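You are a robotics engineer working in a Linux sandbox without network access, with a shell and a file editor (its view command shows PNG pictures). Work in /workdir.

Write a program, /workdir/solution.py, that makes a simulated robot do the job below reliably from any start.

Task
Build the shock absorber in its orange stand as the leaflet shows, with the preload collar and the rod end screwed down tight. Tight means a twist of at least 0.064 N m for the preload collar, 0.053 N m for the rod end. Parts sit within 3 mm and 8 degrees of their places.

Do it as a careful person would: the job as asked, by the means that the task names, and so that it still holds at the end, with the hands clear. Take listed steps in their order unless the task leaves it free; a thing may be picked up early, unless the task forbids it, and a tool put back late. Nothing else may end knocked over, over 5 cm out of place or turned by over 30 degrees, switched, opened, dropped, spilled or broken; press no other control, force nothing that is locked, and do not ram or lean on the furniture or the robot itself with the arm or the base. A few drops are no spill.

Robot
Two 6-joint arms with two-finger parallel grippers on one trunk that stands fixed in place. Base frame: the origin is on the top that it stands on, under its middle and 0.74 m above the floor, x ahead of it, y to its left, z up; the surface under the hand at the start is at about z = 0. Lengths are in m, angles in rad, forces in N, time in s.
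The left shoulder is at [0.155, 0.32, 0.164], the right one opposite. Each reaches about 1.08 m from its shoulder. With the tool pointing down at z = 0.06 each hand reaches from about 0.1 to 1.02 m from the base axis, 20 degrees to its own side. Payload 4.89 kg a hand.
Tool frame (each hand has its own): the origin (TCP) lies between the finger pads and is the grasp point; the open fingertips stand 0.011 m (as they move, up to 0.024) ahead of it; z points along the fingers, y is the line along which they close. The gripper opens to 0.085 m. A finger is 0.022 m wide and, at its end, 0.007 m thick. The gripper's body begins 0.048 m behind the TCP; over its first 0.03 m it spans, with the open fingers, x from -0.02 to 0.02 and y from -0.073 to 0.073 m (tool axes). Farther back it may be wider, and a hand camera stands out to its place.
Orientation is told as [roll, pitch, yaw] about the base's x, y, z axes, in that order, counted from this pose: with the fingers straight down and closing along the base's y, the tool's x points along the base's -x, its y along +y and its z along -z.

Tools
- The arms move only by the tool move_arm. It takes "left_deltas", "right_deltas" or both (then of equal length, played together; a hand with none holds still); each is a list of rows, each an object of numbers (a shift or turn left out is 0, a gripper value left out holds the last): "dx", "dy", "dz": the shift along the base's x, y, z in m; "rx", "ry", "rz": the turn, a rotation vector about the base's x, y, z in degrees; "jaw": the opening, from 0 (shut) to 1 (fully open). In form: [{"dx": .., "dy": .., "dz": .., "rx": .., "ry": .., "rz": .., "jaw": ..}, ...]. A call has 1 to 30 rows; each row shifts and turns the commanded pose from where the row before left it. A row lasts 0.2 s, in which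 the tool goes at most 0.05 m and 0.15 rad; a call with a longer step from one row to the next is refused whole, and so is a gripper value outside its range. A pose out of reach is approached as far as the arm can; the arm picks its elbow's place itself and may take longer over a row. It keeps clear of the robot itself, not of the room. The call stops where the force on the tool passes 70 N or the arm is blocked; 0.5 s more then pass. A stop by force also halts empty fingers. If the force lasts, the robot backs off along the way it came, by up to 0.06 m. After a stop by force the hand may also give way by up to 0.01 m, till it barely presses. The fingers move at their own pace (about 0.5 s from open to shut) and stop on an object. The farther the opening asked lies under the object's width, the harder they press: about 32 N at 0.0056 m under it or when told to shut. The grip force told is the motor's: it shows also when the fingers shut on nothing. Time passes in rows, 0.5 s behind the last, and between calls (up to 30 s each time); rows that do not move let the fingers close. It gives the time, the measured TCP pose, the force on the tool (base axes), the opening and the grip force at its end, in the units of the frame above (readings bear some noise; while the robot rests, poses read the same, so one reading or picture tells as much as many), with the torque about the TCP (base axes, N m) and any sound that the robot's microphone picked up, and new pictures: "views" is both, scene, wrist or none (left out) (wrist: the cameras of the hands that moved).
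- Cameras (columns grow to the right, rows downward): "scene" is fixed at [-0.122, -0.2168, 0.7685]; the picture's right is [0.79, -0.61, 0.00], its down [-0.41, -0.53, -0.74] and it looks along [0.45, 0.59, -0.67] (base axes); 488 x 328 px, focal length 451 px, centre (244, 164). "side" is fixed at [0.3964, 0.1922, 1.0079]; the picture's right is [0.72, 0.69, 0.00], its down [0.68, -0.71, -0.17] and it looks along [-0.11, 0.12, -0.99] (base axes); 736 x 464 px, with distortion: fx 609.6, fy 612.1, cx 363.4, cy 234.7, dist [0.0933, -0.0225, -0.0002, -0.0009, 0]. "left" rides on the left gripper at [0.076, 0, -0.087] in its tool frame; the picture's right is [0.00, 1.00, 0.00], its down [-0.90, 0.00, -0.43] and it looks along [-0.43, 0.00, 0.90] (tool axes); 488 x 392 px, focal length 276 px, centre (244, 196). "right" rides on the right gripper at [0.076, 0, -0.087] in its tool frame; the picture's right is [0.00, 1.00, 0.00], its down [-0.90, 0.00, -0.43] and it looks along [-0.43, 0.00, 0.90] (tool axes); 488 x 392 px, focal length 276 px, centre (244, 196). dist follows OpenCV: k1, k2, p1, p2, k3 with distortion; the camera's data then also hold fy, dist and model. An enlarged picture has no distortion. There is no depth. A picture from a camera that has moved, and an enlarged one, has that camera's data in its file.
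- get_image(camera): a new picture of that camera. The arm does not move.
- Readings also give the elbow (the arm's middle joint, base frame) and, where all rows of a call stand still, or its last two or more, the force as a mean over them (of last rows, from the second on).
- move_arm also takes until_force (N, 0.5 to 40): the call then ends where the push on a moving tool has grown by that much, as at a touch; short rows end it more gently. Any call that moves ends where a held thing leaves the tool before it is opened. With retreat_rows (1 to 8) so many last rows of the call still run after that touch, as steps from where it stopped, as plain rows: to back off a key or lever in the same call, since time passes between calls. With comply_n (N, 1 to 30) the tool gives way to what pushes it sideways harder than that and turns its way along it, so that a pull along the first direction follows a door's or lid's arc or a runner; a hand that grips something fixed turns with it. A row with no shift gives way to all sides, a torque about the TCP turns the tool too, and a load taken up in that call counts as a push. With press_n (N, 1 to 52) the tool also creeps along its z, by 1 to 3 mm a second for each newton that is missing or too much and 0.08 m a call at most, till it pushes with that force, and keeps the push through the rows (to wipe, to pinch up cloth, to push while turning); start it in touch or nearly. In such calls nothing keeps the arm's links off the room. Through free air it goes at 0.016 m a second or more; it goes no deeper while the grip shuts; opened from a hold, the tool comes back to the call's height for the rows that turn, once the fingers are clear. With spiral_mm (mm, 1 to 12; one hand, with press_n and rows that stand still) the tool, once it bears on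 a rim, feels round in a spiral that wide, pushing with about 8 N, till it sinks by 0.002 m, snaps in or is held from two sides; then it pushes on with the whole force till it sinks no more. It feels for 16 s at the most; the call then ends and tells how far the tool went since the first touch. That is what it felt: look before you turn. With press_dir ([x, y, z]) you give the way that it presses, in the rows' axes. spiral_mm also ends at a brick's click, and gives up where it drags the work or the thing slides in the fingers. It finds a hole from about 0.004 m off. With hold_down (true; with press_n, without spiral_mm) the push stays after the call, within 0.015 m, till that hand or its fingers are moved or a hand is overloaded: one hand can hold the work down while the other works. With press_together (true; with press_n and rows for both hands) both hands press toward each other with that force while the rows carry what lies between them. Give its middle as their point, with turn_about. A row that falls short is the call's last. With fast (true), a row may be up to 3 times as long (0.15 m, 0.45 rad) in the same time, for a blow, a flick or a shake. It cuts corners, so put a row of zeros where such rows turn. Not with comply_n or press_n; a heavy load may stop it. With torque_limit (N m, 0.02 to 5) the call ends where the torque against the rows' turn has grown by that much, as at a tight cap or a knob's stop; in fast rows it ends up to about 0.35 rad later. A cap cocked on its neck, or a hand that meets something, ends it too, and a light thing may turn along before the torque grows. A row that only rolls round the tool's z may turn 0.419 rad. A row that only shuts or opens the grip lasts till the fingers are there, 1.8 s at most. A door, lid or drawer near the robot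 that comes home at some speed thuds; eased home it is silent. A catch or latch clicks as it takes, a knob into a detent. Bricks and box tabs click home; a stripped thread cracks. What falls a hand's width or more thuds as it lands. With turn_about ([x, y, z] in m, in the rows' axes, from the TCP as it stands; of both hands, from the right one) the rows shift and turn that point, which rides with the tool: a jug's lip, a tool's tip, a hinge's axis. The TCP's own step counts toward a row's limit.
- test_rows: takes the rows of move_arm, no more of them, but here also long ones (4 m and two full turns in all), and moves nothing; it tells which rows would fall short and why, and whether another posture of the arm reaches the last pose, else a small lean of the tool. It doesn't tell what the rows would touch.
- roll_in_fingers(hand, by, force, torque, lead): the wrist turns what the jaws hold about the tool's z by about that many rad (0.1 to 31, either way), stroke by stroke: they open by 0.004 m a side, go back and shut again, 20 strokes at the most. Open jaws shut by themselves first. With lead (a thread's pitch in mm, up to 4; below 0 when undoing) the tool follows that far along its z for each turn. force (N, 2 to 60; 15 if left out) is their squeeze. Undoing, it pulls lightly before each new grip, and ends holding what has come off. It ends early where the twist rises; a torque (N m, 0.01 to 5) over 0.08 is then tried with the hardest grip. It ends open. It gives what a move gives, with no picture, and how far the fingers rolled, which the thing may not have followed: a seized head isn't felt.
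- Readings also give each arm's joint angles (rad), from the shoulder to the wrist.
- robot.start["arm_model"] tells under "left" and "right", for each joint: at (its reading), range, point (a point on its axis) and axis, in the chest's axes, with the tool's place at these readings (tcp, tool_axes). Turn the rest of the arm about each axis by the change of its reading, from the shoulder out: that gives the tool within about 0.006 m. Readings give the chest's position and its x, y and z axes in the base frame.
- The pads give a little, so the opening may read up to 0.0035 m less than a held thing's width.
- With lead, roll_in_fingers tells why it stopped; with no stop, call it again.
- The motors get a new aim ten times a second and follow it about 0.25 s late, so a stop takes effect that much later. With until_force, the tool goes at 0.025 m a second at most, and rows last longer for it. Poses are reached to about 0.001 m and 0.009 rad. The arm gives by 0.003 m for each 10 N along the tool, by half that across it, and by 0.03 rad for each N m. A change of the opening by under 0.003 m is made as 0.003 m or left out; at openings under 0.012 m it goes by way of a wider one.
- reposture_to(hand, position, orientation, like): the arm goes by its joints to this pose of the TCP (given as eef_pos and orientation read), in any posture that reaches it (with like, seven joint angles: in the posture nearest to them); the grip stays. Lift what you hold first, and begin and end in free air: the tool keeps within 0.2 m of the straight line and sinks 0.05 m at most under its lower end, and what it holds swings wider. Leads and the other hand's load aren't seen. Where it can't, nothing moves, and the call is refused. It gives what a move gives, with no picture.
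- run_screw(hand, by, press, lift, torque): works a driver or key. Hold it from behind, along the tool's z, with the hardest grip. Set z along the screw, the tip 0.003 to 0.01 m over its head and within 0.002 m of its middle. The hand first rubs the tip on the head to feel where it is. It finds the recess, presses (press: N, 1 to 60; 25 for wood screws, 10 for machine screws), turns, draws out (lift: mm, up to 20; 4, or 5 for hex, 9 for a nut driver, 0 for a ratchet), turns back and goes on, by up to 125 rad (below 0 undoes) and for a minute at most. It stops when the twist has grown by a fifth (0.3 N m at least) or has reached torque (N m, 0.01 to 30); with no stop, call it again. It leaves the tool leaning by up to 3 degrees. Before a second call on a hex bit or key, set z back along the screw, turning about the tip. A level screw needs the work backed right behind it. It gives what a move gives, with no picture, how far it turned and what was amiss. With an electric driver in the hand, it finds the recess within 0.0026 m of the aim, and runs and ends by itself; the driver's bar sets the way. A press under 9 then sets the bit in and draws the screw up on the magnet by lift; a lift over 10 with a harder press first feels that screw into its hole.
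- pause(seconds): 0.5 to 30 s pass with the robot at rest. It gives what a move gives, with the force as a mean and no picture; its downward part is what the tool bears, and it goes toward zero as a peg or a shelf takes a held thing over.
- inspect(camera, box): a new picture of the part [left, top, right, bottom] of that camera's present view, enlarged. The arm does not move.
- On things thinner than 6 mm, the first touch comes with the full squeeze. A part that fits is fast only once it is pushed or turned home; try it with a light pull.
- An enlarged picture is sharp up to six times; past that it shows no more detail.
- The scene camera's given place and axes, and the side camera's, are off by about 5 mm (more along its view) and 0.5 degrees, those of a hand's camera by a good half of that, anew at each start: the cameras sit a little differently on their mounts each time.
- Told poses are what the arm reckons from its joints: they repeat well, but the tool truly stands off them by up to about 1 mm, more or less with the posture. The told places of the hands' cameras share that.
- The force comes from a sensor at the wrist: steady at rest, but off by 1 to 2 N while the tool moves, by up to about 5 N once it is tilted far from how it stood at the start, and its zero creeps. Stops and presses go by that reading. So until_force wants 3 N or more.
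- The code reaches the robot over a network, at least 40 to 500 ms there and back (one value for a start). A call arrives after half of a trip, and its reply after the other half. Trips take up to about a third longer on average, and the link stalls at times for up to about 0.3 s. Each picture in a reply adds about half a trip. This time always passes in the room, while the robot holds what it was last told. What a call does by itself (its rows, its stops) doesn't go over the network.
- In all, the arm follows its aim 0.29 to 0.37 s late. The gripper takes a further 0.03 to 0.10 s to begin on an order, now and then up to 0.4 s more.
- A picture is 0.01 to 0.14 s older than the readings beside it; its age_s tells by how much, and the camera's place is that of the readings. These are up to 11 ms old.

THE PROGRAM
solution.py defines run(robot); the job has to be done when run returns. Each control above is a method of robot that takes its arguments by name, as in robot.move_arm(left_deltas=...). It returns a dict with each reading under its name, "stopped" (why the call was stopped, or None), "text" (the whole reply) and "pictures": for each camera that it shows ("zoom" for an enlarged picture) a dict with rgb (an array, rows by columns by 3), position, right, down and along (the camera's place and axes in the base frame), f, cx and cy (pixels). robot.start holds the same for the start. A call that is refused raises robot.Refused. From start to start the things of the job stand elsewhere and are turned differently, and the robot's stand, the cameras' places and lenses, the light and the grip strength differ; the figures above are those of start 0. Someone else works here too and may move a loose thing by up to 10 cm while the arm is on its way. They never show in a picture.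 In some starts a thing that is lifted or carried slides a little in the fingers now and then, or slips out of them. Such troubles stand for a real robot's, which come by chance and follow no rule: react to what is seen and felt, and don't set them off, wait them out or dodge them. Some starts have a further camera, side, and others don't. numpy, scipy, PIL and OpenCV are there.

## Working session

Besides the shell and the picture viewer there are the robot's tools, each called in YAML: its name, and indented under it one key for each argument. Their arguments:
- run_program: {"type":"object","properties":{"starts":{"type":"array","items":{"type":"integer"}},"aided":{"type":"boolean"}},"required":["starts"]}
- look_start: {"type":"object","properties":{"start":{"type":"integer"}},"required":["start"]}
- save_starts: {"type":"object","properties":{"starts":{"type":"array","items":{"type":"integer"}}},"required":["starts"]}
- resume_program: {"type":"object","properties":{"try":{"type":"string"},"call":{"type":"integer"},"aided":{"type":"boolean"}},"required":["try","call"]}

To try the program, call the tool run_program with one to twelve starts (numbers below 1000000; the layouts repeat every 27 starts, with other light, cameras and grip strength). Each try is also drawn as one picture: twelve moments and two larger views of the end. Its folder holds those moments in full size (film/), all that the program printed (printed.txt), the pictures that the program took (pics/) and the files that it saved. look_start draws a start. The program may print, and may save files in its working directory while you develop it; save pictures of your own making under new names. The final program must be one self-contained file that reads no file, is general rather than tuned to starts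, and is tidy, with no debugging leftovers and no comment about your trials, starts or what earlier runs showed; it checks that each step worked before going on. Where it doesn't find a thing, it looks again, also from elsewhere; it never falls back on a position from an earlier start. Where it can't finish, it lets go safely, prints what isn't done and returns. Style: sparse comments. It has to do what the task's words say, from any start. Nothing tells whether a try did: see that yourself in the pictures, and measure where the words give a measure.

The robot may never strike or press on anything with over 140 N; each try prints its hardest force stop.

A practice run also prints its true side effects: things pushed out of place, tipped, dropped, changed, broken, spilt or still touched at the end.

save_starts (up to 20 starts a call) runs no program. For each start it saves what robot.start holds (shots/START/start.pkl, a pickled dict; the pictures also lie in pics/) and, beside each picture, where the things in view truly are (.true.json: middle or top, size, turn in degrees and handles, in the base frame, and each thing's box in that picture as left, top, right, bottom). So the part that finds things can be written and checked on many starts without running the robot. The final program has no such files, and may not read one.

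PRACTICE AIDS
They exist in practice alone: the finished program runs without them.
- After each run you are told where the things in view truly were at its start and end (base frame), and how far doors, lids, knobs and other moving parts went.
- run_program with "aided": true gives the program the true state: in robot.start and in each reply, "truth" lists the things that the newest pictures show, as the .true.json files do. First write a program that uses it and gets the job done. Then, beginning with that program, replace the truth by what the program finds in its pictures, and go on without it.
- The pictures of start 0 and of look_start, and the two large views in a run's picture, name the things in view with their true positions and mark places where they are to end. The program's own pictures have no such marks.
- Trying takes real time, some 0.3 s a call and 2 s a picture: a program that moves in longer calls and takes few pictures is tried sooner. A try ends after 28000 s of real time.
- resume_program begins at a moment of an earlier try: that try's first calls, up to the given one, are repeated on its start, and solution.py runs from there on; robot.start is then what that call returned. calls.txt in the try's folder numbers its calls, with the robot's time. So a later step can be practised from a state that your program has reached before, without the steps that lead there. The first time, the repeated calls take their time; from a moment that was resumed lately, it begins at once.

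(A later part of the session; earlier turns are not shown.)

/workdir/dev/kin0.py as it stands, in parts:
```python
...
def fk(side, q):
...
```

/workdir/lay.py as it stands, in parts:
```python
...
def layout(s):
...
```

View /workdir/m.png

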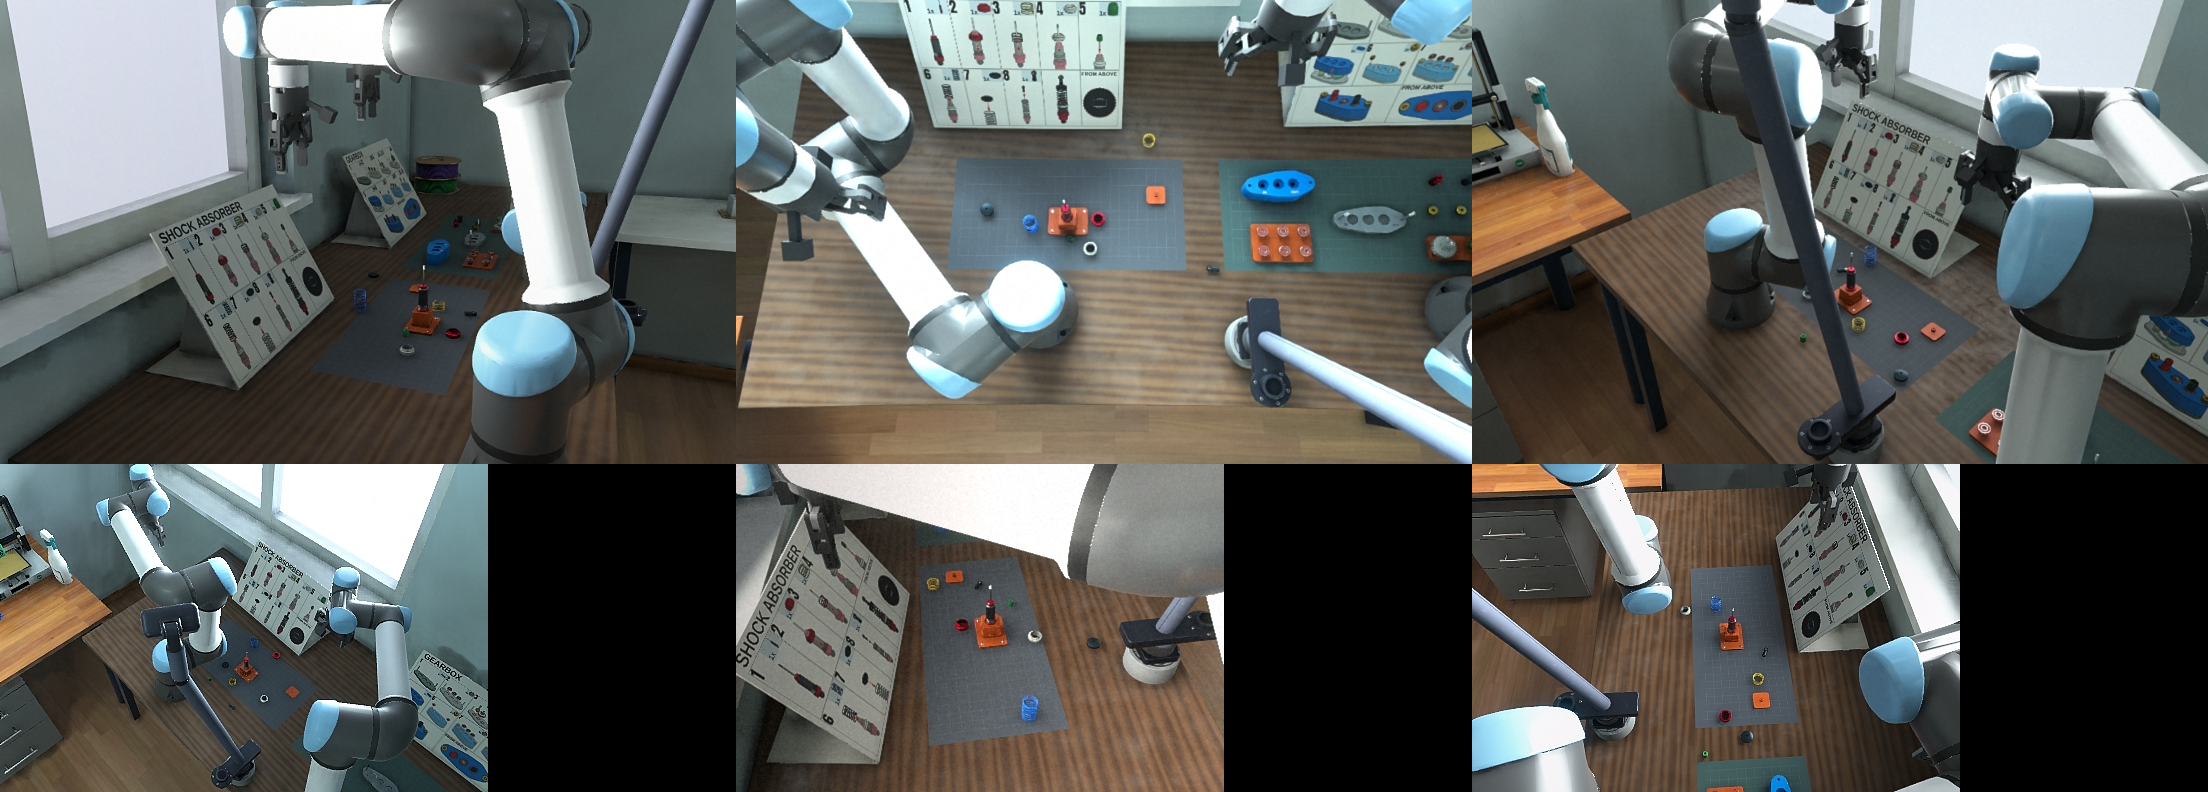

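```bash
cd /workdir; cat > dev/tri.py <<'E'
import sys; sys.path.insert(0,'/workdir/dev')
from kin0 import *
import pickle
def cam(s,n): return pickle.load(open(f'/workdir/shots/{s}/start.pkl','rb'))['pictures'][n]
def ray(c,u,v):
    K=np.array([[c['f'],0,c['cx']],[0,c.get('fy',c['f']),c['cy']],[0,0,1]])
    x,y=cv2.undistortPoints(np.array([[[u,v]]],float),K,np.array(c.get('dist',np.zeros(5))))[0,0]
    d=x*c['right']+y*c['down']+c['along']; return d/np.linalg.norm(d)
def tri(obs):
    A=0;b=0
    for s,n,u,v in obs:
        c=cam(s,n);d=ray(c,u,v);M=np.eye(3)-np.outer(d,d);A=A+M;b=b+M@c['position']
    return np.linalg.solve(A,b)
def ony(s,n,u,v,ax=1,val=0):
    c=cam(s,n);d=ray(c,u,v);return c['position']+d*(val-c['position'][ax])/d[ax]
if __name__=='__main__':
  print('front',tri([(5,'side',527,300),(1,'side',414,385),(2,'scene',386,170),(7,'scene',166,239)]))
  print('foot',tri([(5,'side',532,340),(1,'side',381,412),(2,'scene',432,167),(7,'scene',131,239)]))
  print('ring',tri([(5,'side',535,385),(1,'side',345,435)]))
  for o in [(5,'side',735,445),(1,'side',271,20),(7,'scene',0,136),(4,'side',698,0),(4,'side',600,255),(11,'scene',178,216),(11,'scene',175,176),(11,'scene',168,156)]: print(o,ony(*o))
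  for u,v in((386,165),(388,182)): print(ony(2,'scene',u,v,2,.1))
  for u,v in((513,300),(543,300)): print(ony(5,'side',u,v,2,.1))
  for u,v in((388,205),(444,200),(415,220)): print('base',ony(2,'scene',u,v,2,0.0))
  for z in (.14,.16,.18,.2): print('sill',ony(4,'side',0,348,2,z),ony(4,'side',310,200,2,z), ony(7,'scene',1895-1472,466-464,2,z),ony(7,'scene',1920-1472,630-464,2,z))
  print('wallfoot',ony(4,'side',10,445,2,0),ony(4,'side',150,355,2,0))
  print('leaflet',ony(4,'side',238,388,2,0),ony(4,'side',334,298,2,0),ony(4,'side',145,371,2,0),ony(4,'side',150,235,2,.265),ony(4,'side',274,186,2,.265))
E
python3 dev/tri.py
```

```text
front [ 0.0692 -0.0019  0.109 ]
foot [-0.0084 -0.0002  0.1108]
ring [-0.0832  0.0009  0.112 ]
(5, 'side', 735, 445) [-0.1143  0.      0.58  ]
(1, 'side', 271, 20) [-0.1574  0.      0.7666]
(7, 'scene', 0, 136) [-0.0902  0.      0.5   ]
(4, 'side', 698, 0) [-0.1256  0.      0.6243]
(4, 'side', 600, 255) [-0.0353  0.      0.2079]
(11, 'scene', 178, 216) [-0.1803  0.      0.7839]
(11, 'scene', 175, 176) [-0.1701  0.      0.8981]
(11, 'scene', 168, 156) [-0.1756  0.      0.9553]
[ 0.0616 -0.0262  0.1   ]
[0.0725 0.0148 0.1   ]
[0.0674 0.0209 0.1   ]
[ 0.0681 -0.0336  0.1   ]
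base [ 0.0404 -0.0073  0.    ]
base [-0.0763 -0.0047  0.    ]
base [0.0012 0.0352 0.    ]
sill [0.7819 0.5311 0.14  ] [ 0.7586 -0.4812  0.14  ] [0.853  0.7451 0.14  ] [0.7315 0.1348 0.14  ]
sill [0.7444 0.5601 0.16  ] [ 0.7222 -0.4034  0.16  ] [0.8374 0.7179 0.16  ] [0.7189 0.1228 0.16  ]
sill [0.7069 0.589  0.18  ] [ 0.6858 -0.3256  0.18  ] [0.8218 0.6907 0.18  ] [0.7062 0.1108 0.18  ]
sill [0.6693 0.6179 0.2   ] [ 0.6494 -0.2478  0.2   ] [0.8062 0.6636 0.2   ] [0.6936 0.0988 0.2   ]
wallfoot [0.7624 0.5551 0.    ] [0.7539 0.2628 0.    ]
leaflet [0.5318 0.3138 0.    ] [ 0.5316 -0.1165  0.    ] [0.722  0.3164 0.    ] [0.672  0.3288 0.265 ] [ 0.6672 -0.0941  0.265 ]
```

```bash
cd /workdir/dev; cat > core.py <<'E'
"""Builds the shock absorber in its stand with one working arm and its hand camera."""
import cv2
import numpy as np
from scipy import ndimage, optimize
from scipy.spatial.transform import Rotation

UP = np.array([0.0, 0.0, 1.0])
TOOL_DOWN = np.diag([-1.0, 1.0, -1.0])
SIGN = {'left': 1.0, 'right': -1.0}
JOINTS = [0, 1, 3, 4, 5, 6]
Q_LOW = np.array([-2.93, -1.62, 0.22, -1.1, 0.22, -2.93])
Q_HIGH = np.array([2.93, 1.9, 2.8, 4.7, 2.92, 2.93])
Q_PARK = np.array([1.57, -0.65, 1.6, 0.95, 1.571, 0.0])
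Q_WEIGHT = np.array([1.0, 1.0, 0.8, 0.4, 0.4, 0.2])
MAX_JAW = 0.085
rad = np.radians


class Trouble(Exception):
    """A step did not work."""


def unit(v):
    return v / np.linalg.norm(v, axis=-1, keepdims=True)


def level(angle):
    return np.array([np.cos(angle), np.sin(angle), 0.0])


def wrap(angle):
    return (angle + np.pi) % (2 * np.pi) - np.pi


def turn(rotvec):
    return Rotation.from_rotvec(rotvec).as_matrix()


def rotvec(R):
    return Rotation.from_matrix(R).as_rotvec()


def tool_axes(heading, tilt):
    """Fingers down, then tilted to point along the heading; a positive tilt raises the camera."""
    h = level(heading)
    x, z = np.cos(tilt) * h + np.sin(tilt) * UP, np.sin(tilt) * h - np.cos(tilt) * UP
    return np.column_stack([x, np.cross(z, x), z])


# ---------------------------------------------------------------- kinematics

def shoulder(side):
    return np.array([0.06, SIGN[side] * 0.42, 0.164])


def links(side, Q):
    """Joint places and axes for an array of postures."""
    s, q = SIGN[side], np.atleast_2d(Q).T[..., None]
    zero = 0 * q[0]
    out = np.hstack([np.cos(q[0]), -s * np.sin(q[0]), zero])
    inward = np.hstack([-np.sin(q[0]), -s * np.cos(q[0]), zero])

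    def lean(a):
        return np.sin(a) * out + np.cos(a) * UP

    upper, fore, pitch = lean(q[1]), lean(q[1] + q[2]), q[1] + q[2] - q[3]
    elbow = shoulder(side) + 0.425 * upper
    wrist = elbow + 0.392 * fore
    neck = lean(pitch + np.pi / 2)
    z = -lean(pitch) * np.sin(q[4]) + inward * np.cos(q[4])
    x = -np.cos(q[5]) * neck + s * np.sin(q[5]) * np.cross(z, neck)
    return dict(out=out, inward=inward, upper=upper, fore=fore, elbow=elbow, wrist=wrist, neck=neck,
                tcp=wrist + 0.134 * inward + 0.1 * neck + 0.242 * z, R=np.stack([x, np.cross(z, x), z], -1))


def forward(side, q):
    k = links(side, q)
    return k['tcp'][0], k['R'][0]


def inverse(side, p, R):
    """The elbow-up posture for a tool pose, or None."""
    s, z = SIGN[side], R[:, 2]
    w = p - 0.242 * z - shoulder(side)
    reach = np.hypot(w[0], w[1])
    if reach < 0.165:
        return None
    a = np.arctan2(w[1], w[0]) + s * np.arcsin(0.134 / reach)
    out, inward = level(a), level(a - s * np.pi / 2)
    pitch = np.arctan2(-z @ out, -z[2])
    neck = np.cos(pitch) * out - np.sin(pitch) * UP
    u, v = w @ out - 0.1 * np.cos(pitch), w[2] + 0.1 * np.sin(pitch)
    c = (u * u + v * v - 0.425 ** 2 - 0.392 ** 2) / (2 * 0.425 * 0.392)
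    if abs(c) > 1:
        return None
    bend = np.arccos(c)
    lift = np.arctan2(u, v) - np.arctan2(0.392 * np.sin(bend), 0.425 + 0.392 * c)
    roll = np.arctan2(s * R[:, 0] @ np.cross(z, neck), -R[:, 0] @ neck)
    q = np.array([wrap(-s * a), lift, bend, lift + bend - pitch, np.arccos(z @ inward), roll])
    return q if np.all(q > Q_LOW) and np.all(q < Q_HIGH) else None


def finger_tip(jaw):
    """How far the fingertips stand ahead of the TCP."""
    return np.sqrt(0.0575 ** 2 - (jaw / 2 - 0.0066) ** 2) - 0.0339


def hand_balls(jaw):
    """Balls (x, y, z, radius) that cover the hand, in the tool frame; the fingertips come first."""
    tip, half, balls = finger_tip(jaw), jaw / 2, []
    for s in (-1, 1):
        balls += [(x, s * (half + 0.0035), tip - z, 0.0038) for x in (-0.008, -0.003, 0.003, 0.008)
                  for z in (0.003, 0.008, 0.014)]
    for s in (-1, 1):
        balls += [(x, s * (half + 0.0068), tip - z, 0.0072) for x in (-0.0045, 0.0045)
                  for z in (0.013, 0.02, 0.027, 0.034)]
        knuckle, outer = np.array([half + 0.008, tip - 0.046]), np.array([half + 0.027, tip - 0.05])
        crank = np.array([0.054 + 0.4 * min(half, 0.026), -0.062 - 0.5 * half])
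        for a, b, x in ((knuckle, np.array([0.013, -0.075]), 0.011), (outer, crank, 0.006)):
            balls += [(u, s * y, z, 0.0105) for y, z in np.linspace(a, b, 4) for u in (-x, x)]
        balls += [(0, s * 0.02, -0.07, 0.024), (0, s * 0.035, -0.085, 0.022)]
        balls += [(-0.044, s * 0.007, z, 0.018) for z in (-0.094, -0.111)]
    balls += [(0, 0, -0.07, 0.025), (0.081, 0, -0.098, 0.02), (0.06, 0, -0.108, 0.009), (0.045, 0, -0.114, 0.009)]
    balls += [(0, 0, z, 0.044) for z in (-0.115, -0.145, -0.18)]
    return np.array(balls)


FINGERTIP_BALLS = 24
HAND_BULK = np.array([(0, 0, 0.005, 0.03), (0, 0.04, -0.02, 0.035), (0, -0.04, -0.02, 0.035), (0, 0.04, -0.07, 0.035),
                      (0, -0.04, -0.07, 0.035), (0.081, 0, -0.098, 0.022), (-0.044, 0, -0.102, 0.028),
                      (0, 0, -0.12, 0.045), (0, 0, -0.18, 0.045), (0, 0, -0.242, 0.052)])


def arm_rods(side, k):
    """The arm's links as (from, to, radius), shoulder first."""
    s, i = shoulder(side), k['inward']
    neck = k['wrist'] + 0.134 * i
    head = neck + 0.1 * k['neck']
    return [(s + 0 * i, s + 0.155 * i, 0.067), (s + 0.138 * i, k['elbow'] + 0.138 * i, 0.054),
            (k['elbow'] + 0.01 * i, k['elbow'] + 0.155 * i, 0.064),
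            (k['elbow'] + 0.007 * i, k['wrist'] + 0.007 * i, 0.045), (k['wrist'] - 0.015 * i, neck, 0.047),
            (neck - 0.02 * k['neck'], head, 0.047), (head - 0.02 * k['R'][..., 2], head + 0.06 * k['R'][..., 2], 0.047)]


def in_base(k, points):
    return k['tcp'][:, None] + np.einsum('nij,mj->nmi', k['R'], points)


# ---------------------------------------------------------------- solids, as distance functions

def rod(a, b, radius):
    a, b = np.asarray(a, float), np.asarray(b, float)
    ab = b - a

    def distance(P):
        t = np.clip(((P - a) * ab).sum(-1) / ((ab * ab).sum(-1) + 1e-12), 0, 1)
        return np.linalg.norm(P - a - t[..., None] * ab, axis=-1) - radius
    return distance


def post(at, radius, top):
    def distance(P):
        side, over = np.hypot(P[..., 0] - at[0], P[..., 1] - at[1]) - radius, P[..., 2] - top
        return np.hypot(np.maximum(side, 0), np.maximum(over, 0)) + np.minimum(np.maximum(side, over), 0)
    return distance


def block(at, yaw, half_x, half_y, top):
    axes = np.array([level(yaw), level(yaw + np.pi / 2), UP])

    def distance(P):
        d = np.abs((P - [at[0], at[1], 0]) @ axes.T) - [half_x, half_y, top]
        return np.linalg.norm(np.maximum(d, 0), axis=-1) + np.minimum(d.max(-1), 0)
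    return distance


def easel(a, b):
    """A leaflet that leans back from its foot line a-b, away from the robot."""
    along = unit(b - a)
    back = np.array([along[1], -along[0], 0.0]) * np.sign(along[1])
    face = -0.887 * back + 0.462 * UP

    def distance(P):
        d = P - (a + b) / 2
        return np.maximum.reduce([d @ face, d[..., 2] - 0.268, np.abs(d @ along) - np.linalg.norm(b - a) / 2])
    return distance


def trunk(side):
    return post(shoulder(side), 0.066, 0.235), post(shoulder(side), 0.076, 0.03)


MAST = [post((-0.008, 0), 0.055, 0.1), block((-0.022, 0), 0, 0.093, 0.03, 0.125),
        rod((-0.008, 0, 0.11), (-0.165, 0, 0.8), 0.024), rod((-0.17, 0, 0.8), (-0.17, 0, 0.95), 0.1)]


class Space:
    """What one hand, with a given opening and load, has to keep clear of."""

    def __init__(self, side, jaw, solids, robot_solids, load=None):
        self.side, self.solids, self.robot_solids = side, solids, robot_solids
        self.hand = hand_balls(jaw)
        if load is not None:
            self.hand = np.vstack([self.hand, load])

    def room(self, Q, tips=0.012, hand=0.012, floor=0.012):
        """Distance to spare beyond the margins, for each posture."""
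        k = links(self.side, Q)
        rods = arm_rods(self.side, k)
        arm = np.concatenate([np.linspace(a, b, n, axis=1) for (a, b, _), n in zip(rods, (4, 9, 4, 10, 4, 4, 3))], 1)
        arm_r = np.repeat([r for _, _, r in rods], (4, 9, 4, 10, 4, 4, 3))
        P = np.concatenate([in_base(k, self.hand[:, :3]), arm], 1)
        size = np.r_[self.hand[:, 3], arm_r]
        margin = np.r_[np.full(len(self.hand), hand), np.full(len(arm_r), 0.015)]
        margin[:FINGERTIP_BALLS] = tips
        room = np.minimum.reduce([s(P) for s in self.solids]) - margin
        margin[:FINGERTIP_BALLS] = floor
        room = (np.minimum(room, P[..., 2] - margin) - size).min(1)

        bulk = in_base(k, HAND_BULK[:, :3])
        P, size = np.concatenate([bulk, arm], 1), np.r_[HAND_BULK[:, 3], arm_r]
        room = np.minimum(room, (np.minimum.reduce([s(P) for s in self.robot_solids]) - size).min(1) - 0.012)

        P, size = np.concatenate([bulk, arm[:, -11:]], 1), np.r_[HAND_BULK[:, 3], arm_r[-11:]]
        own = list(trunk(self.side)) + [rod(a[:, None], b[:, None], r) for a, b, r in rods[:2]]
        room = np.minimum(room, (np.minimum.reduce([s(P) for s in own]) - size).min(1) - 0.012)
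        fore = rod(rods[3][0][:, None], rods[3][1][:, None], rods[3][2])
        return np.minimum(room, (fore(bulk[:, :-1]) - HAND_BULK[:-1, 3]).min(1) - 0.008)

    def room_along(self, poses, **margins):
        """The least room over a run of tool poses; -1 where the arm cannot follow them."""
        Q = []
        for p, R in poses:
            Q.append(inverse(self.side, p, R))
            if Q[-1] is None or len(Q) > 1 and np.abs(Q[-1] - Q[-2]).max() > 1.0:
                return -1.0
        return self.room(np.array(Q), **margins).min()

    def passes(self, a, b, slack):
        Q = np.linspace(a, b, int(np.abs((b - a) * Q_WEIGHT).sum() / 0.02) + 2)
        k = links(self.side, Q)
        head = ((k['wrist'] + 0.1 * k['neck'] - shoulder(self.side)) * k['out']).sum(1)
        if np.abs(head).min() < 0.07 or head.min() * head.max() < 0:
            return False
        return self.room(Q[::5]).min() > slack and self.room(Q).min() > slack

    def path(self, a, b, tries=250):
        """Postures from a to b with straight, free joint moves between them, or None."""
        slack = min(0.0, self.room(np.array([a, b])).min() - 0.001)
        if self.passes(a, b, slack):
            return [a, b]
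        ends = [forward(self.side, q) for q in (a, b)]
        for height in (0.1, 0.16, 0.22, 0.3, 0.4):
            way = [inverse(self.side, np.r_[p[:2], max(p[2], height)], R) for p, R in ends]
            way = [a] + [q for q in way if q is not None] + [b]
            if all(self.passes(u, v, slack) for u, v in zip(way, way[1:])):
                return self.shorten(way, slack)
        rng = np.random.default_rng(0)
        trees = [[(a, [a])], [(b, [b])]]
        for n in range(tries):
            mine, other = trees[n % 2], trees[1 - n % 2]
            aim = np.clip(a + (b - a) * rng.random() + rng.normal(0, 0.5, 6), Q_LOW, Q_HIGH)
            q, way = min(mine, key=lambda t: np.abs((t[0] - aim) * Q_WEIGHT).sum())
            aim = q + (aim - q) * min(1, rng.uniform(0.2, 1.0) / np.abs((aim - q) * Q_WEIGHT).sum())
            if not self.passes(q, aim, slack):
                continue
            mine.append((aim, way + [aim]))
            q, rest = min(other, key=lambda t: np.abs((t[0] - aim) * Q_WEIGHT).sum())
            if self.passes(aim, q, slack):
                way = way + [aim] + rest[::-1]
                return self.shorten(way[::-1] if n % 2 else way, slack)
        return None

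    def shorten(self, way, slack):
        out, i = [way[0]], 0
        while i < len(way) - 1:
            i = next(j for j in range(len(way) - 1, i, -1) if j == i + 1 or self.passes(way[i], way[j], slack))
            out.append(way[i])
        return out

E
cat > ../feas.py <<'E'
import sys,time; sys.path.insert(0,'dev')
from core import *
from lay import layout
SZ={'short spring':(.0135,.018),'long spring':(.0135,.046),'preload collar':(.015,.0125),'spring coupler':(.014,.013),'bump stop':(.0065,.013),'spring seat':(.014,.012),'rod end':(.013,.012)}
ORDER=['preload collar','short spring','spring coupler','bump stop','long spring','spring seat']
TOP=[.04,.052,.066,.076,.105,.118,.13]
def world(s):
    th=layout(s)
    if 'shock body' in th: S=np.array(th['shock body']['centre'])*[1,1,0]
    else: S=np.array(th['peg stand']['centre'])*[1,1,0]+[-.06,.19,0]
    base=[block(S,0,.031,.038,.007),block(S,0,.02,.02,.037),post(S,.012,.092),post(S,.002,.135),block(S+[.06,-.19,0],0,.02,.02,.017),
      block(S+[1.4,0,0],0,1,3,.2),block(S+[1.45,0,0],0,1,3,2),block(S+[0,-.83,0],0,.12,.48,.05),easel(S+[.22,-.48,0],S+[.22,-.9,0])]
    L=th.get('leaflet',dict(centre=S+[.31,.1,0],yaw=-90))
    a=rad(L['yaw']); c=np.array(L['centre'])*[1,1,0]-.0965*level(a+np.pi/2)
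    base.append(easel(c-.21*level(a),c+.21*level(a)))
    return th,S,base
def parked(side):
    k=links(side,Q_PARK)
    return [rod(a[0],b[0],r) for a,b,r in arm_rods(side,k)]+list(trunk(side))+MAST+[rod(k['tcp'][0],k['tcp'][0]-.2*k['R'][0][:,2],.09)]
TILT=rad(38.6)
if __name__=='__main__':
  for s in range(27):
    th,S,base=world(s)
    print('==',s,S)
    for i,n in enumerate(ORDER):
        if n not in th: continue
        P=np.array(th[n]['centre'])*[1,1,0]
        sol=base+[post(th[m]['centre'],*SZ[m]) for m in ORDER[i+1:]+['rod end'] if m in th]+[post(S,.015,TOP[i])]
        line='   %-15s'%n
        for side in SIGN:
            jaw=2*SZ[n][0]+.008
            sp=Space(side,jaw,sol,parked('left' if side=='right' else 'right'))
            o=''
            for h in range(-180,180,10):
                R=tool_axes(rad(h),TILT); p=P+[0,0,.001 if n!='long spring' else .02]-R@[-.011,0,finger_tip(jaw-.008)]
                r=sp.room_along([(p+z*UP,R) for z in (0,.01,.02,.03,.05)],tips=.001,hand=.003,floor=-.01)
                o+='#' if r>0 else '.' if r==-1 else 'x'
            line+=' '+side[0]+':'+o
        far='left' if S[1]<0 else 'right'
        if '#' not in line.split(far[0]+':')[-1][:36]: print(line,'NONE' if '#' not in line else '')
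E
cd ..; python3 -c "
import sys; sys.path.insert(0,'dev')
from core import *
import kin0
rng=np.random.default_rng(1)
for side in SIGN:
  for i in range(3):
    q=np.array([.3,.2,1.5,1.8,1.3,.5])+rng.normal(0,.3,6)
    p,R=forward(side,q);p2,R2=kin0.fk(side,q);print(np.abs(p-p2).max(),np.abs(R-R2).max(),np.abs(inverse(side,p,R)-q).max())
  print(forward(side,Q_PARK),links(side,Q_PARK)['elbow'])
"; time python3 feas.py
```

```text
0.0 1.1102230246251565e-16 4.440892098500626e-16
8.326672684688674e-17 2.7755575615628914e-17 6.661338147750939e-16
1.1102230246251565e-16 1.1102230246251565e-16 2.220446049250313e-16
(array([-0.0738,  0.2582,  0.4884]), array([[-0.0008,  1.    ,  0.0002],
       [ 1.    ,  0.0008,  0.    ],
       [-0.    ,  0.0002, -1.    ]])) [[0.0598 0.6772 0.5023]]
5.551115123125783e-17 1.1102230246251565e-16 2.3592239273284576e-16
0.0 1.1102230246251565e-16 2.220446049250313e-16
0.0 5.551115123125783e-17 2.220446049250313e-16
(array([-0.0738, -0.2582,  0.4884]), array([[-0.0008, -1.    ,  0.0002],
       [-1.    ,  0.0008, -0.    ],
       [-0.    , -0.0002, -1.    ]])) [[ 0.0598 -0.6772  0.5023]]
== 0 [0.25 0.32 0.  ]
   preload collar  l:xxxxxxx...................xxxxxxxxxx r:xxxx.........xxxxxxxxxxx...xxxxxxxxx NONE
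== 1 [0.25 0.27 0.  ]
== 2 [ 0.3  -0.13  0.  ]
== 3 [0.3  0.27 0.  ]
== 4 [ 0.3  -0.03  0.  ]
== 5 [0.25 0.37 0.  ]
   bump stop       l:xxxxxxxx...................xxxxxxxxx r:xxx...........xxxxxxxxxx...xxxxxxxxx NONE
   long spring     l:######xxxxxx.................xxxxxxx r:.................xxxxxxx...xxxxxxxxx 
== 6 [0.25 0.32 0.  ]
== 7 [0.3  0.22 0.  ]
== 8 [0.25 0.32 0.  ]
   long spring     l:xxxxxx....................xxxxxxxxxx r:xxxx.........xxxxxxxxxxxx..xxxxxxxxx NONE
== 9 [0.25 0.22 0.  ]
   bump stop       l:xxx######xx................######xxx r:................xxxxxxxx..xxxxxxxxxx 
== 10 [0.3  0.17 0.  ]
== 11 [0.3  0.27 0.  ]
== 12 [0.3  0.27 0.  ]
== 13 [0.25 0.22 0.  ]
   short spring    l:xxxxxxxxxx...xxxxxxxxxxxxxxxxxxxxxxx r:xxxxxxxxxxxxxxxxxxxxxxxx.......xxxxx NONE
== 14 [ 0.3  -0.13  0.  ]
== 15 [0.25 0.32 0.  ]
== 16 [0.25 0.32 0.  ]
== 17 [0.25 0.32 0.  ]
   bump stop       l:#xxxxxxxxx...............xxxxxxxxxxx r:xx...........xxxxxxxxxxx..xxxxxxxxxx 
   long spring     l:xx####xxxx.................xxxxxxxxx r:xx.............xxxxxxxxx...xxxxxxxxx 
== 18 [ 0.3  -0.13  0.  ]
== 19 [0.3  0.27 0.  ]
== 20 [0.25 0.32 0.  ]
   bump stop       l:x#####xxxx..................xxxxxxxx r:x..............xxxxxxxxx...xxxxxxxxx 
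== 21 [ 0.3  -0.13  0.  ]
== 22 [0.3  0.17 0.  ]
== 23 [0.3  0.27 0.  ]
== 24 [0.25 0.32 0.  ]
   spring seat     l:xxxxxx....................#xxxxxxxxx r:xxxxx.......xxxxxxxxxxxx...xxxxxxxxx 
== 25 [0.25 0.37 0.  ]
== 26 [0.3  0.32 0.  ]
real	0m15.157s
user	0m15.268s
sys	0m0.068s
```

```bash
cd /workdir/dev; cat > xarm.py <<'E'
import pickle
from PIL import Image
np.set_printoptions(precision=4, suppress=True, linewidth=200)
CAM_AT = np.array([0.076, 0.0, -0.087])
TILT=rad(38.6)
def save(name, c):
    Image.fromarray(c['rgb']).save(name + '.png')
    pickle.dump(c, open(name + '.pkl', 'wb'))
def project(c, P):
    d = np.asarray(P, float) - c['position']
    z = d @ c['along']
    return np.stack([c['cx'] + c['f'] * (d @ c['right']) / z, c['cy'] + c['f'] * (d @ c['down']) / z], -1)
class Arm:
    def __init__(s, robot, side):
        s.robot, s.side = robot, side
        s.take(robot.start); s.cp,s.cR=s.p,s.R
    def take(s, r):
        k = s.side; s.r = r
        s.p = np.array(r[k + '_eef_pos'])
        s.R = Rotation.from_euler('xyz', r[k + '_orientation']).as_matrix() @ TOOL_DOWN
        s.q = np.array(r[k + '_joint angles'])[JOINTS]
        s.F = np.array(r.get(k + '_mean force',r[k + '_contact_force'])); s.M = np.array(r[k + '_moment'])
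        s.w = r[k + '_grip_width']; s.g = r[k + '_grasp_force']
        return r
    def note(s):
        return [x for x in s.r['text'].split('\n') if not x.startswith(('left_','right_','chest','t:','left joints','right joints'))]
    def show(s,tag=''):
        print(tag,'t',s.r['t'],'p',s.p,'F',s.F,'M',s.M,'w',s.w,'g',s.g,s.r['stopped'] or '',s.note() or '')
    def rows(s, poses, jaw=None):
        out, p, R = [], s.p, s.R
        for p2, R2 in poses:
            out.append(dict(zip(('dx', 'dy', 'dz', 'rx', 'ry', 'rz'), map(float, np.r_[p2-p, np.degrees(rotvec(R2@R.T))]))))
            p, R = p2, R2
        if jaw is not None: out[0]['jaw'] = float(jaw/MAX_JAW)
        return out
    def play(s, rows, **kw):
        for i in range(0, len(rows), 30):
            r = s.take(s.robot.move_arm(**{s.side + '_deltas': rows[i:i + 30]}, **kw))
            if r['stopped'] or 'out of reach' in r['text']:
                if 'until_force' not in kw and 'torque_limit' not in kw: s.show('STOP')
                break
        return r
    def line(s, p, R=None, step=0.02, jaw=None, **kw):
        R = s.R if R is None else R
        p = np.array(p, float); w = rotvec(R @ s.R.T)
        n = int(max(np.linalg.norm(p - s.p) / step, np.linalg.norm(w) / 0.12)) + 1
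        return s.play(s.rows([(s.p + (p - s.p) * t, turn(w * t) @ s.R) for t in np.arange(1, n + 1) / n], jaw), **kw)
    def follow(s, way, jaw=None):
        poses=[]
        for a,b in zip(way,way[1:]):
            k=links(s.side,np.linspace(a,b,41))
            n=int(max(np.linalg.norm(np.diff(k['tcp'],axis=0),axis=1).max()*40/.042, max(np.linalg.norm(rotvec(u@v.T)) for u,v in zip(k['R'],k['R'][1:]))*40/.13))+1
            k=links(s.side,np.linspace(a,b,n+1)[1:]); poses+=list(zip(k['tcp'],k['R']))
        return s.play(s.rows(poses,jaw))
    def go(s,sp,p,R,jaw=None):
        q=inverse(s.side,np.array(p,float),R)
        s.follow(sp.path(s.q,q),jaw)
    def jaw(s, w):
        return s.play([{'jaw': float(w / MAX_JAW)}])
    def cam(a):
        al = np.array([-0.43, 0, 0.903]); dn = np.array([-0.903, 0, -0.43])
        return dict(position=a.p + a.R @ CAM_AT, right=a.R[:, 1], down=a.R @ dn, along=a.R @ al, f=276., cx=244., cy=196.)
    def zoom(a, P, k=6.0):
        u, v = project(a.cam(), P)
        w, h = 244 / k, 196 / k
        u = np.clip(u, w, 488 - w); v = np.clip(v, h, 392 - h)
        return a.robot.inspect(camera=a.side, box=[float(x) for x in (u - w, v - h, u + w, v + h)])['pictures']['zoom']
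def body_solids(side,q):
    k=links(side,q)
    return [rod(a[0],b[0],r) for a,b,r in arm_rods(side,k)]+list(trunk(side))+MAST+[rod(k['tcp'][0],k['tcp'][0]-.2*k['R'][0][:,2],.09)]
def corner(w): return np.array([-.011,0,finger_tip(w)])
E
cat > e3.py <<'E'
def run(robot):
    L,Rr=Arm(robot,'left'),Arm(robot,'right')
    T={t['name']:np.array(t['centre'])*[1,1,0] for t in robot.start['truth']}
    S=np.array([.3,-.13,0])
    sol=[block(S,0,.031,.038,.007),block(S,0,.02,.02,.037),post(S,.012,.092),post(S,.002,.135),easel(np.array([.51,-.17,0]),np.array([.53,.26,0])),easel(np.array([.52,-.6,0]),np.array([.52,-1.1,0])),block(S+[1.4,0,0],0,1,3,.2),post(T['long spring'],.014,.046)]
    sp=Space('right',.085,sol,body_solids('left',L.q))
    Rr.follow(sp.path(Rr.q,Q_PARK)); Rr.show('parked'); print(Rr.q)
    sp=Space('left',.04,sol,body_solids('right',Rr.q))
    R=tool_axes(rad(-30),TILT)
    p=np.array([.28,.1,.02])-R@corner(.03)
    L.go(sp,p+[0,0,.03],R,jaw=.03); L.show('hover'); print(p+[0,0,.03], np.degrees(rotvec(L.R@R.T)))
    for d in ({},{},{'dx':.0001},{'dx':.0001},{'dx':.0002},{'dx':.0005},{'dx':-.0005},{'dy':.0003},{'rz':.1},{'rz':.1},{},{}):
        L.play([d]); print(d,L.p,L.r['left_orientation'],L.q,L.r['t'])
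    L.line(p,R); L.show('low')
    L.line(p-[0,0,.025],R,step=.001,until_force=3); L.show('touch'); print('corner',L.p+L.R@corner(L.w))
    for i in range(3): L.play([{},{}]); L.show('rest')
    for i in range(4): L.play([{'dz':-.0003},{},{}]); L.show('press')
    for i in range(8): L.play([{'dz':.0003},{},{}]); L.show('ease')
    L.line(p+[0,0,.03],R)
    for h in range(-180,180,15):
        R=tool_axes(rad(h),TILT); p=T['preload collar']+[0,0,.001]-R@corner(.03)
        print(h,sp.room_along([(p+z*UP,R) for z in (0,.01,.02,.03,.05)],tips=.001,hand=.003,floor=-.01),sp.room_along([(S+[0,0,z]-R@corner(.03),R) for z in (.04,.06,.09,.12,.15)],tips=.001,hand=.003,floor=-.01))
E
cat core.py xarm.py e3.py > ../solution.py
```

```text
(no output)
```

run_program:
  starts: [18]
  aided: true

```text
start 18: the program crashed; ended at 6 s after 1 calls; force stops 0; side effects: none; picture: runs/006_start18/film.png
truly, at the start (base frame, m): short spring middle [0.194, 0.008, 0.009], turned 167.0 degrees; spring coupler middle [0.198, -0.14, 0.007], turned -76.0 degrees; bump stop middle [0.33, 0.047, 0.007], turned -139.0 degrees; long spring middle [0.451, -0.238, 0.023], turned -110.0 degrees; spring seat middle [0.335, -0.404, 0.006], turned -38.0 degrees; preload collar middle [0.281, -0.256, 0.006], turned 68.0 degrees; rod end middle [0.393, -0.149, 0.005], turned 29.0 degrees; shock body middle [0.3, -0.13, 0.075], turned -90.0 degrees; leaflet middle [0.618, 0.044, 0.133], turned -93.0 degrees; gearbox cover middle [0.375, -0.578, 0.016], turned -87.0 degrees; peg stand middle [0.36, -0.32, 0.009], turned -90.0 degrees; skate bearing middle [0.276, -0.538, 0.017], turned -90.0 degrees; leaflet middle [0.619, -0.82, 0.133], turned -90.0 degrees
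truly, at the end (base frame, m): short spring middle [0.194, 0.008, 0.009], turned 167.0 degrees; spring coupler middle [0.198, -0.14, 0.007], turned -76.0 degrees; bump stop middle [0.33, 0.047, 0.007], turned -139.0 degrees; long spring middle [0.451, -0.238, 0.023], turned -110.0 degrees; spring seat middle [0.335, -0.404, 0.006], turned -38.0 degrees; preload collar middle [0.281, -0.256, 0.006], turned 68.0 degrees; rod end middle [0.393, -0.149, 0.005], turned 29.0 degrees; shock body middle [0.3, -0.13, 0.075], turned -90.0 degrees; leaflet middle [0.618, 0.044, 0.133], turned -93.0 degrees
parked t 5.8 p [-0.0743 -0.2586  0.4878] F [ 0.2 -0.5 -0.4] M [0.09 0.02 0.  ] w 0.0851 g 0.1  
[ 1.574 -0.649  1.6    0.951  1.573  0.007]
Traceback (most recent call last):
  File "solution.py", line 362, in run
    L.go(sp,p+[0,0,.03],R,jaw=.03); L.show('hover'); print(p+[0,0,.03], np.degrees(rotvec(L.R@R.T)))
    ~~~~^^^^^^^^^^^^^^^^^^^^^^^^^^
  File "solution.py", line 337, in go
    s.follow(sp.path(s.q,q),jaw)
             ~~~~~~~^^^^^^^
  File "solution.py", line 249, in path
    slack = min(0.0, self.room(np.array([a, b])).min() - 0.001)
                               ~~~~~~~~^^^^^^^^
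ValueError: setting an array element with a sequence. The requested array has an inhomogeneous shape after 1 dimensions. The detected shape was (2,) + inhomogeneous part.
```

```bash
cd /workdir; cat $(ls -d runs/* | tail -1)/printed.txt | head -42
```

```text
parked t 5.8 p [-0.0743 -0.2586  0.4878] F [ 0.2 -0.5 -0.4] M [0.09 0.02 0.  ] w 0.0851 g 0.1  
[ 1.574 -0.649  1.6    0.951  1.573  0.007]
Traceback (most recent call last):
  File "solution.py", line 362, in run
    L.go(sp,p+[0,0,.03],R,jaw=.03); L.show('hover'); print(p+[0,0,.03], np.degrees(rotvec(L.R@R.T)))
    ~~~~^^^^^^^^^^^^^^^^^^^^^^^^^^
  File "solution.py", line 337, in go
    s.follow(sp.path(s.q,q),jaw)
             ~~~~~~~^^^^^^^
  File "solution.py", line 249, in path
    slack = min(0.0, self.room(np.array([a, b])).min() - 0.001)
                               ~~~~~~~~^^^^^^^^
ValueError: setting an array element with a sequence. The requested array has an inhomogeneous shape after 1 dimensions. The detected shape was (2,) + inhomogeneous part.
```

```bash
cd /workdir/dev; sed -i 's/R=tool_axes(rad(-30),TILT)/R=tool_axes(rad(-110),TILT)/' e3.py; cat core.py xarm.py e3.py > ../solution.py; cat > ../last.sh <<'E'
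#!/bin/bash
ls -d /workdir/runs/* | tail -${1:-1} | head -1
E
chmod +x ../last.sh
```

```text
(no output)
```

run_program:
  starts: [18]
  aided: true

```text
start 18: the program ran to its end; ended at 45 s after 32 calls; force stops 0; side effects: none; picture: runs/007_start18/film.png
truly, at the start (base frame, m): short spring middle [0.194, 0.008, 0.009], turned 167.0 degrees; spring coupler middle [0.198, -0.14, 0.007], turned -76.0 degrees; bump stop middle [0.33, 0.047, 0.007], turned -139.0 degrees; long spring middle [0.451, -0.238, 0.023], turned -110.0 degrees; spring seat middle [0.335, -0.404, 0.006], turned -38.0 degrees; preload collar middle [0.281, -0.256, 0.006], turned 68.0 degrees; rod end middle [0.393, -0.149, 0.005], turned 29.0 degrees; shock body middle [0.3, -0.13, 0.075], turned -90.0 degrees; leaflet middle [0.618, 0.044, 0.133], turned -93.0 degrees; gearbox cover middle [0.375, -0.578, 0.016], turned -87.0 degrees; peg stand middle [0.36, -0.32, 0.009], turned -90.0 degrees; skate bearing middle [0.276, -0.538, 0.017], turned -90.0 degrees; leaflet middle [0.619, -0.82, 0.133], turned -90.0 degrees
truly, at the end (base frame, m): short spring middle [0.194, 0.008, 0.009], turned 167.0 degrees; spring coupler middle [0.198, -0.14, 0.007], turned -76.0 degrees; bump stop middle [0.33, 0.047, 0.007], turned -139.0 degrees; long spring middle [0.451, -0.238, 0.023], turned -110.0 degrees; spring seat middle [0.335, -0.404, 0.006], turned -38.0 degrees; preload collar middle [0.281, -0.256, 0.006], turned 68.0 degrees; rod end middle [0.393, -0.149, 0.005], turned 29.0 degrees; shock body middle [0.3, -0.13, 0.075], turned -90.0 degrees; leaflet middle [0.618, 0.044, 0.133], turned -93.0 degrees; peg stand middle [0.36, -0.32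, 0.009], turned -90.0 degrees
 t 26.1 p [0.2824 0.1057 0.0256] F [ 0.47 -0.19  0.07] M [ 0.04  0.07 -0.08] w 0.03 g 0.0  
rest t 27.1 p [0.2824 0.1057 0.0256] F [ 0.49 -0.17  0.02] M [ 0.04  0.07 -0.07] w 0.03 g 0.0  
rest t 28.2 p [0.2824 0.1057 0.0256] F [ 0.48 -0.18 -0.03] M [ 0.05  0.05 -0.06] w 0.03 g 0.1  
press t 29.4 p [0.2824 0.1057 0.0256] F [ 0.46 -0.18  0.  ] M [ 0.02  0.07 -0.06] w 0.03 g 0.0  
press t 30.7 p [0.2825 0.1057 0.0255] F [-0.19 -0.06  2.85] M [-0.01  0.03 -0.07] w 0.03 g 0.1  
press t 32.0 p [0.2825 0.1057 0.0255] F [-0.26 -0.08  3.04] M [ 0.01  0.03 -0.06] w 0.03 g 0.1  
press t 33.2 p [0.2825 0.1057 0.0255] F [-0.28 -0.13  3.08] M [ 0.03  0.03 -0.07] w 0.03 g 0.0  
ease t 34.5 p [0.2825 0.1057 0.0255] F [-0.31 -0.09  3.08] M [-0.02  0.02 -0.05] w 0.03 g 0.0  
ease t 35.8 p [0.2825 0.1057 0.0255] F [-0.31 -0.09  3.08] M [-0.02  0.02 -0.05] w 0.03 g 0.0  
ease t 37.0 p [0.2825 0.1057 0.0256] F [ 0.28 -0.32  0.41] M [ 0.06  0.04 -0.06] w 0.03 g 0.2  
ease t 38.3 p [0.2825 0.1057 0.0256] F [ 0.35 -0.31  0.2 ] M [ 0.01  0.05 -0.05] w 0.03 g 0.0  
ease t 39.5 p [0.2825 0.1057 0.0256] F [ 0.38 -0.31  0.16] M [ 0.06  0.07 -0.09] w 0.03 g 0.0  
ease t 40.8 p [0.2825 0.1057 0.0256] F [ 0.36 -0.31  0.13] M [ 0.03  0.08 -0.07] w 0.03 g 0.0  
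ease t 42.0 p [0.2825 0.1056 0.0264] F [ 0.75  0.   -0.7 ] M [-0.01  0.1  -0.09] w 0.03 g 0.1  
ease t 43.3 p [0.2824 0.1056 0.0264] F [ 0.76 -0.05 -0.68] M [ 0.    0.09 -0.08] w 0.03 g 0.1  
-180 0.005770176583487179 0.0039059238842303373
-165 0.005770176583487175 0.003605276461368955
-150 0.005770176583487401 0.003176544721072591
-135 0.005770176583487207 0.0031713932708162308
-120 -0.006522317860191577 0.003176544721072598
-105 -0.02608303652462903 0.003605276461368981
-90 -0.024284097728567974 0.003905923884230495
-75 -0.0028688351770100526 0.003605276461368797
-60 -1.0 -1.0
-45 0.0057701765834872 -1.0
-30 0.005770176583487318 0.003176544721072761
-15 0.00577017658348737 0.0036052764613689653
0 0.005770176583487286 0.0039059238842304293
15 0.0057701765834872 0.0036052764613687537
30 -0.01614117211706848 0.003176544721072792
45 -0.014359757941472501 0.0031713932708162308
60 0.005770176583487151 0.003176544721072728
75 0.00577017658348729 0.0036052764613687
90 0.005770176583487234 0.0039059238842304726
105 0.005770176583487345 0.003605276461368665
120 0.005770176583487429 0.003176544721072702
135 0.005770176583487401 0.0031713932708161197
150 0.00577017658348729 0.0031765447210727747
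165 0.005770176583487148 0.0036052764613690295
```

```bash
cd /workdir; cat $(./last.sh)/printed.txt | head -32
```

```text
parked t 5.8 p [-0.0745 -0.2587  0.4884] F [ 0.1 -0.7 -0.3] M [ 0.1   0.02 -0.01] w 0.0851 g 0.1  
[ 1.574 -0.649  1.599  0.949  1.571  0.005]
hover t 8.7 p [0.2822 0.1057 0.0752] F [ 1.5 -0.3 -1.6] M [-0.05  0.21 -0.18] w 0.03 g 0.1  
[0.282  0.1054 0.0748] [-0.2856  0.1036  0.13  ]
{} [0.2822 0.1053 0.075 ] [0.002, 0.677, 1.221] [ 0.134 -0.117  2.581  2.292  0.913  1.297] 9.5
{} [0.2822 0.1053 0.0751] [0.002, 0.677, 1.221] [ 0.134 -0.117  2.581  2.292  0.913  1.297] 10.4
{'dx': 0.0001} [0.2822 0.1053 0.0751] [0.002, 0.677, 1.221] [ 0.134 -0.117  2.581  2.292  0.913  1.297] 11.2
{'dx': 0.0001} [0.2822 0.1053 0.0751] [0.002, 0.677, 1.221] [ 0.134 -0.117  2.581  2.292  0.913  1.297] 12.1
{'dx': 0.0002} [0.2822 0.1053 0.0751] [0.002, 0.677, 1.221] [ 0.134 -0.117  2.581  2.292  0.913  1.297] 13.0
{'dx': 0.0005} [0.2835 0.1051 0.075 ] [0.002, 0.677, 1.221] [ 0.134 -0.112  2.578  2.293  0.913  1.297] 13.8
{'dx': -0.0005} [0.2821 0.1054 0.0746] [0.002, 0.677, 1.221] [ 0.134 -0.117  2.581  2.293  0.913  1.297] 14.7
{'dy': 0.0003} [0.2821 0.1054 0.0746] [0.002, 0.677, 1.221] [ 0.134 -0.117  2.581  2.293  0.913  1.297] 15.5
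{'rz': 0.1} [0.2821 0.1054 0.0746] [0.002, 0.677, 1.221] [ 0.134 -0.117  2.581  2.293  0.913  1.297] 16.4
{'rz': 0.1} [0.2821 0.1054 0.0746] [0.002, 0.677, 1.221] [ 0.134 -0.117  2.581  2.293  0.913  1.297] 17.3
{} [0.2821 0.1054 0.0746] [0.002, 0.677, 1.221] [ 0.134 -0.117  2.581  2.293  0.913  1.297] 18.1
{} [0.2821 0.1054 0.0746] [0.002, 0.677, 1.221] [ 0.134 -0.117  2.581  2.293  0.913  1.297] 19.0
low t 20.0 p [0.2821 0.1053 0.0449] F [ 0.4 -0.1 -0.6] M [-0.02  0.06 -0.07] w 0.03 g 0.1  
touch t 25.0 p [0.2824 0.1057 0.0255] F [ 0.5 -0.2  0.3] M [ 0.04  0.05 -0.07] w 0.03 g 0.1 stopped in row 22 (left hand): the force on the tool changed by as much as was asked; the commanded pose now lies on the row's line, as far along as the tool got ["stopped in row 22 (left hand): the force on the tool changed by as much as was asked; the commanded pose now lies on the row's line, as far along as the tool got"]
corner [0.2804 0.1002 0.0007]
rest t 26.1 p [0.2824 0.1057 0.0256] F [ 0.47 -0.19  0.07] M [ 0.04  0.07 -0.08] w 0.03 g 0.0  
rest t 27.1 p [0.2824 0.1057 0.0256] F [ 0.49 -0.17  0.02] M [ 0.04  0.07 -0.07] w 0.03 g 0.0  
rest t 28.2 p [0.2824 0.1057 0.0256] F [ 0.48 -0.18 -0.03] M [ 0.05  0.05 -0.06] w 0.03 g 0.1  
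press t 29.4 p [0.2824 0.1057 0.0256] F [ 0.46 -0.18  0.  ] M [ 0.02  0.07 -0.06] w 0.03 g 0.0  
press t 30.7 p [0.2825 0.1057 0.0255] F [-0.19 -0.06  2.85] M [-0.01  0.03 -0.07] w 0.03 g 0.1  
press t 32.0 p [0.2825 0.1057 0.0255] F [-0.26 -0.08  3.04] M [ 0.01  0.03 -0.06] w 0.03 g 0.1  
press t 33.2 p [0.2825 0.1057 0.0255] F [-0.28 -0.13  3.08] M [ 0.03  0.03 -0.07] w 0.03 g 0.0  
ease t 34.5 p [0.2825 0.1057 0.0255] F [-0.31 -0.09  3.08] M [-0.02  0.02 -0.05] w 0.03 g 0.0  
ease t 35.8 p [0.2825 0.1057 0.0255] F [-0.31 -0.09  3.08] M [-0.02  0.02 -0.05] w 0.03 g 0.0  
ease t 37.0 p [0.2825 0.1057 0.0256] F [ 0.28 -0.32  0.41] M [ 0.06  0.04 -0.06] w 0.03 g 0.2  
ease t 38.3 p [0.2825 0.1057 0.0256] F [ 0.35 -0.31  0.2 ] M [ 0.01  0.05 -0.05] w 0.03 g 0.0  
ease t 39.5 p [0.2825 0.1057 0.0256] F [ 0.38 -0.31  0.16] M [ 0.06  0.07 -0.09] w 0.03 g 0.0  
ease t 40.8 p [0.2825 0.1057 0.0256] F [ 0.36 -0.31  0.13] M [ 0.03  0.08 -0.07] w 0.03 g 0.0  
```

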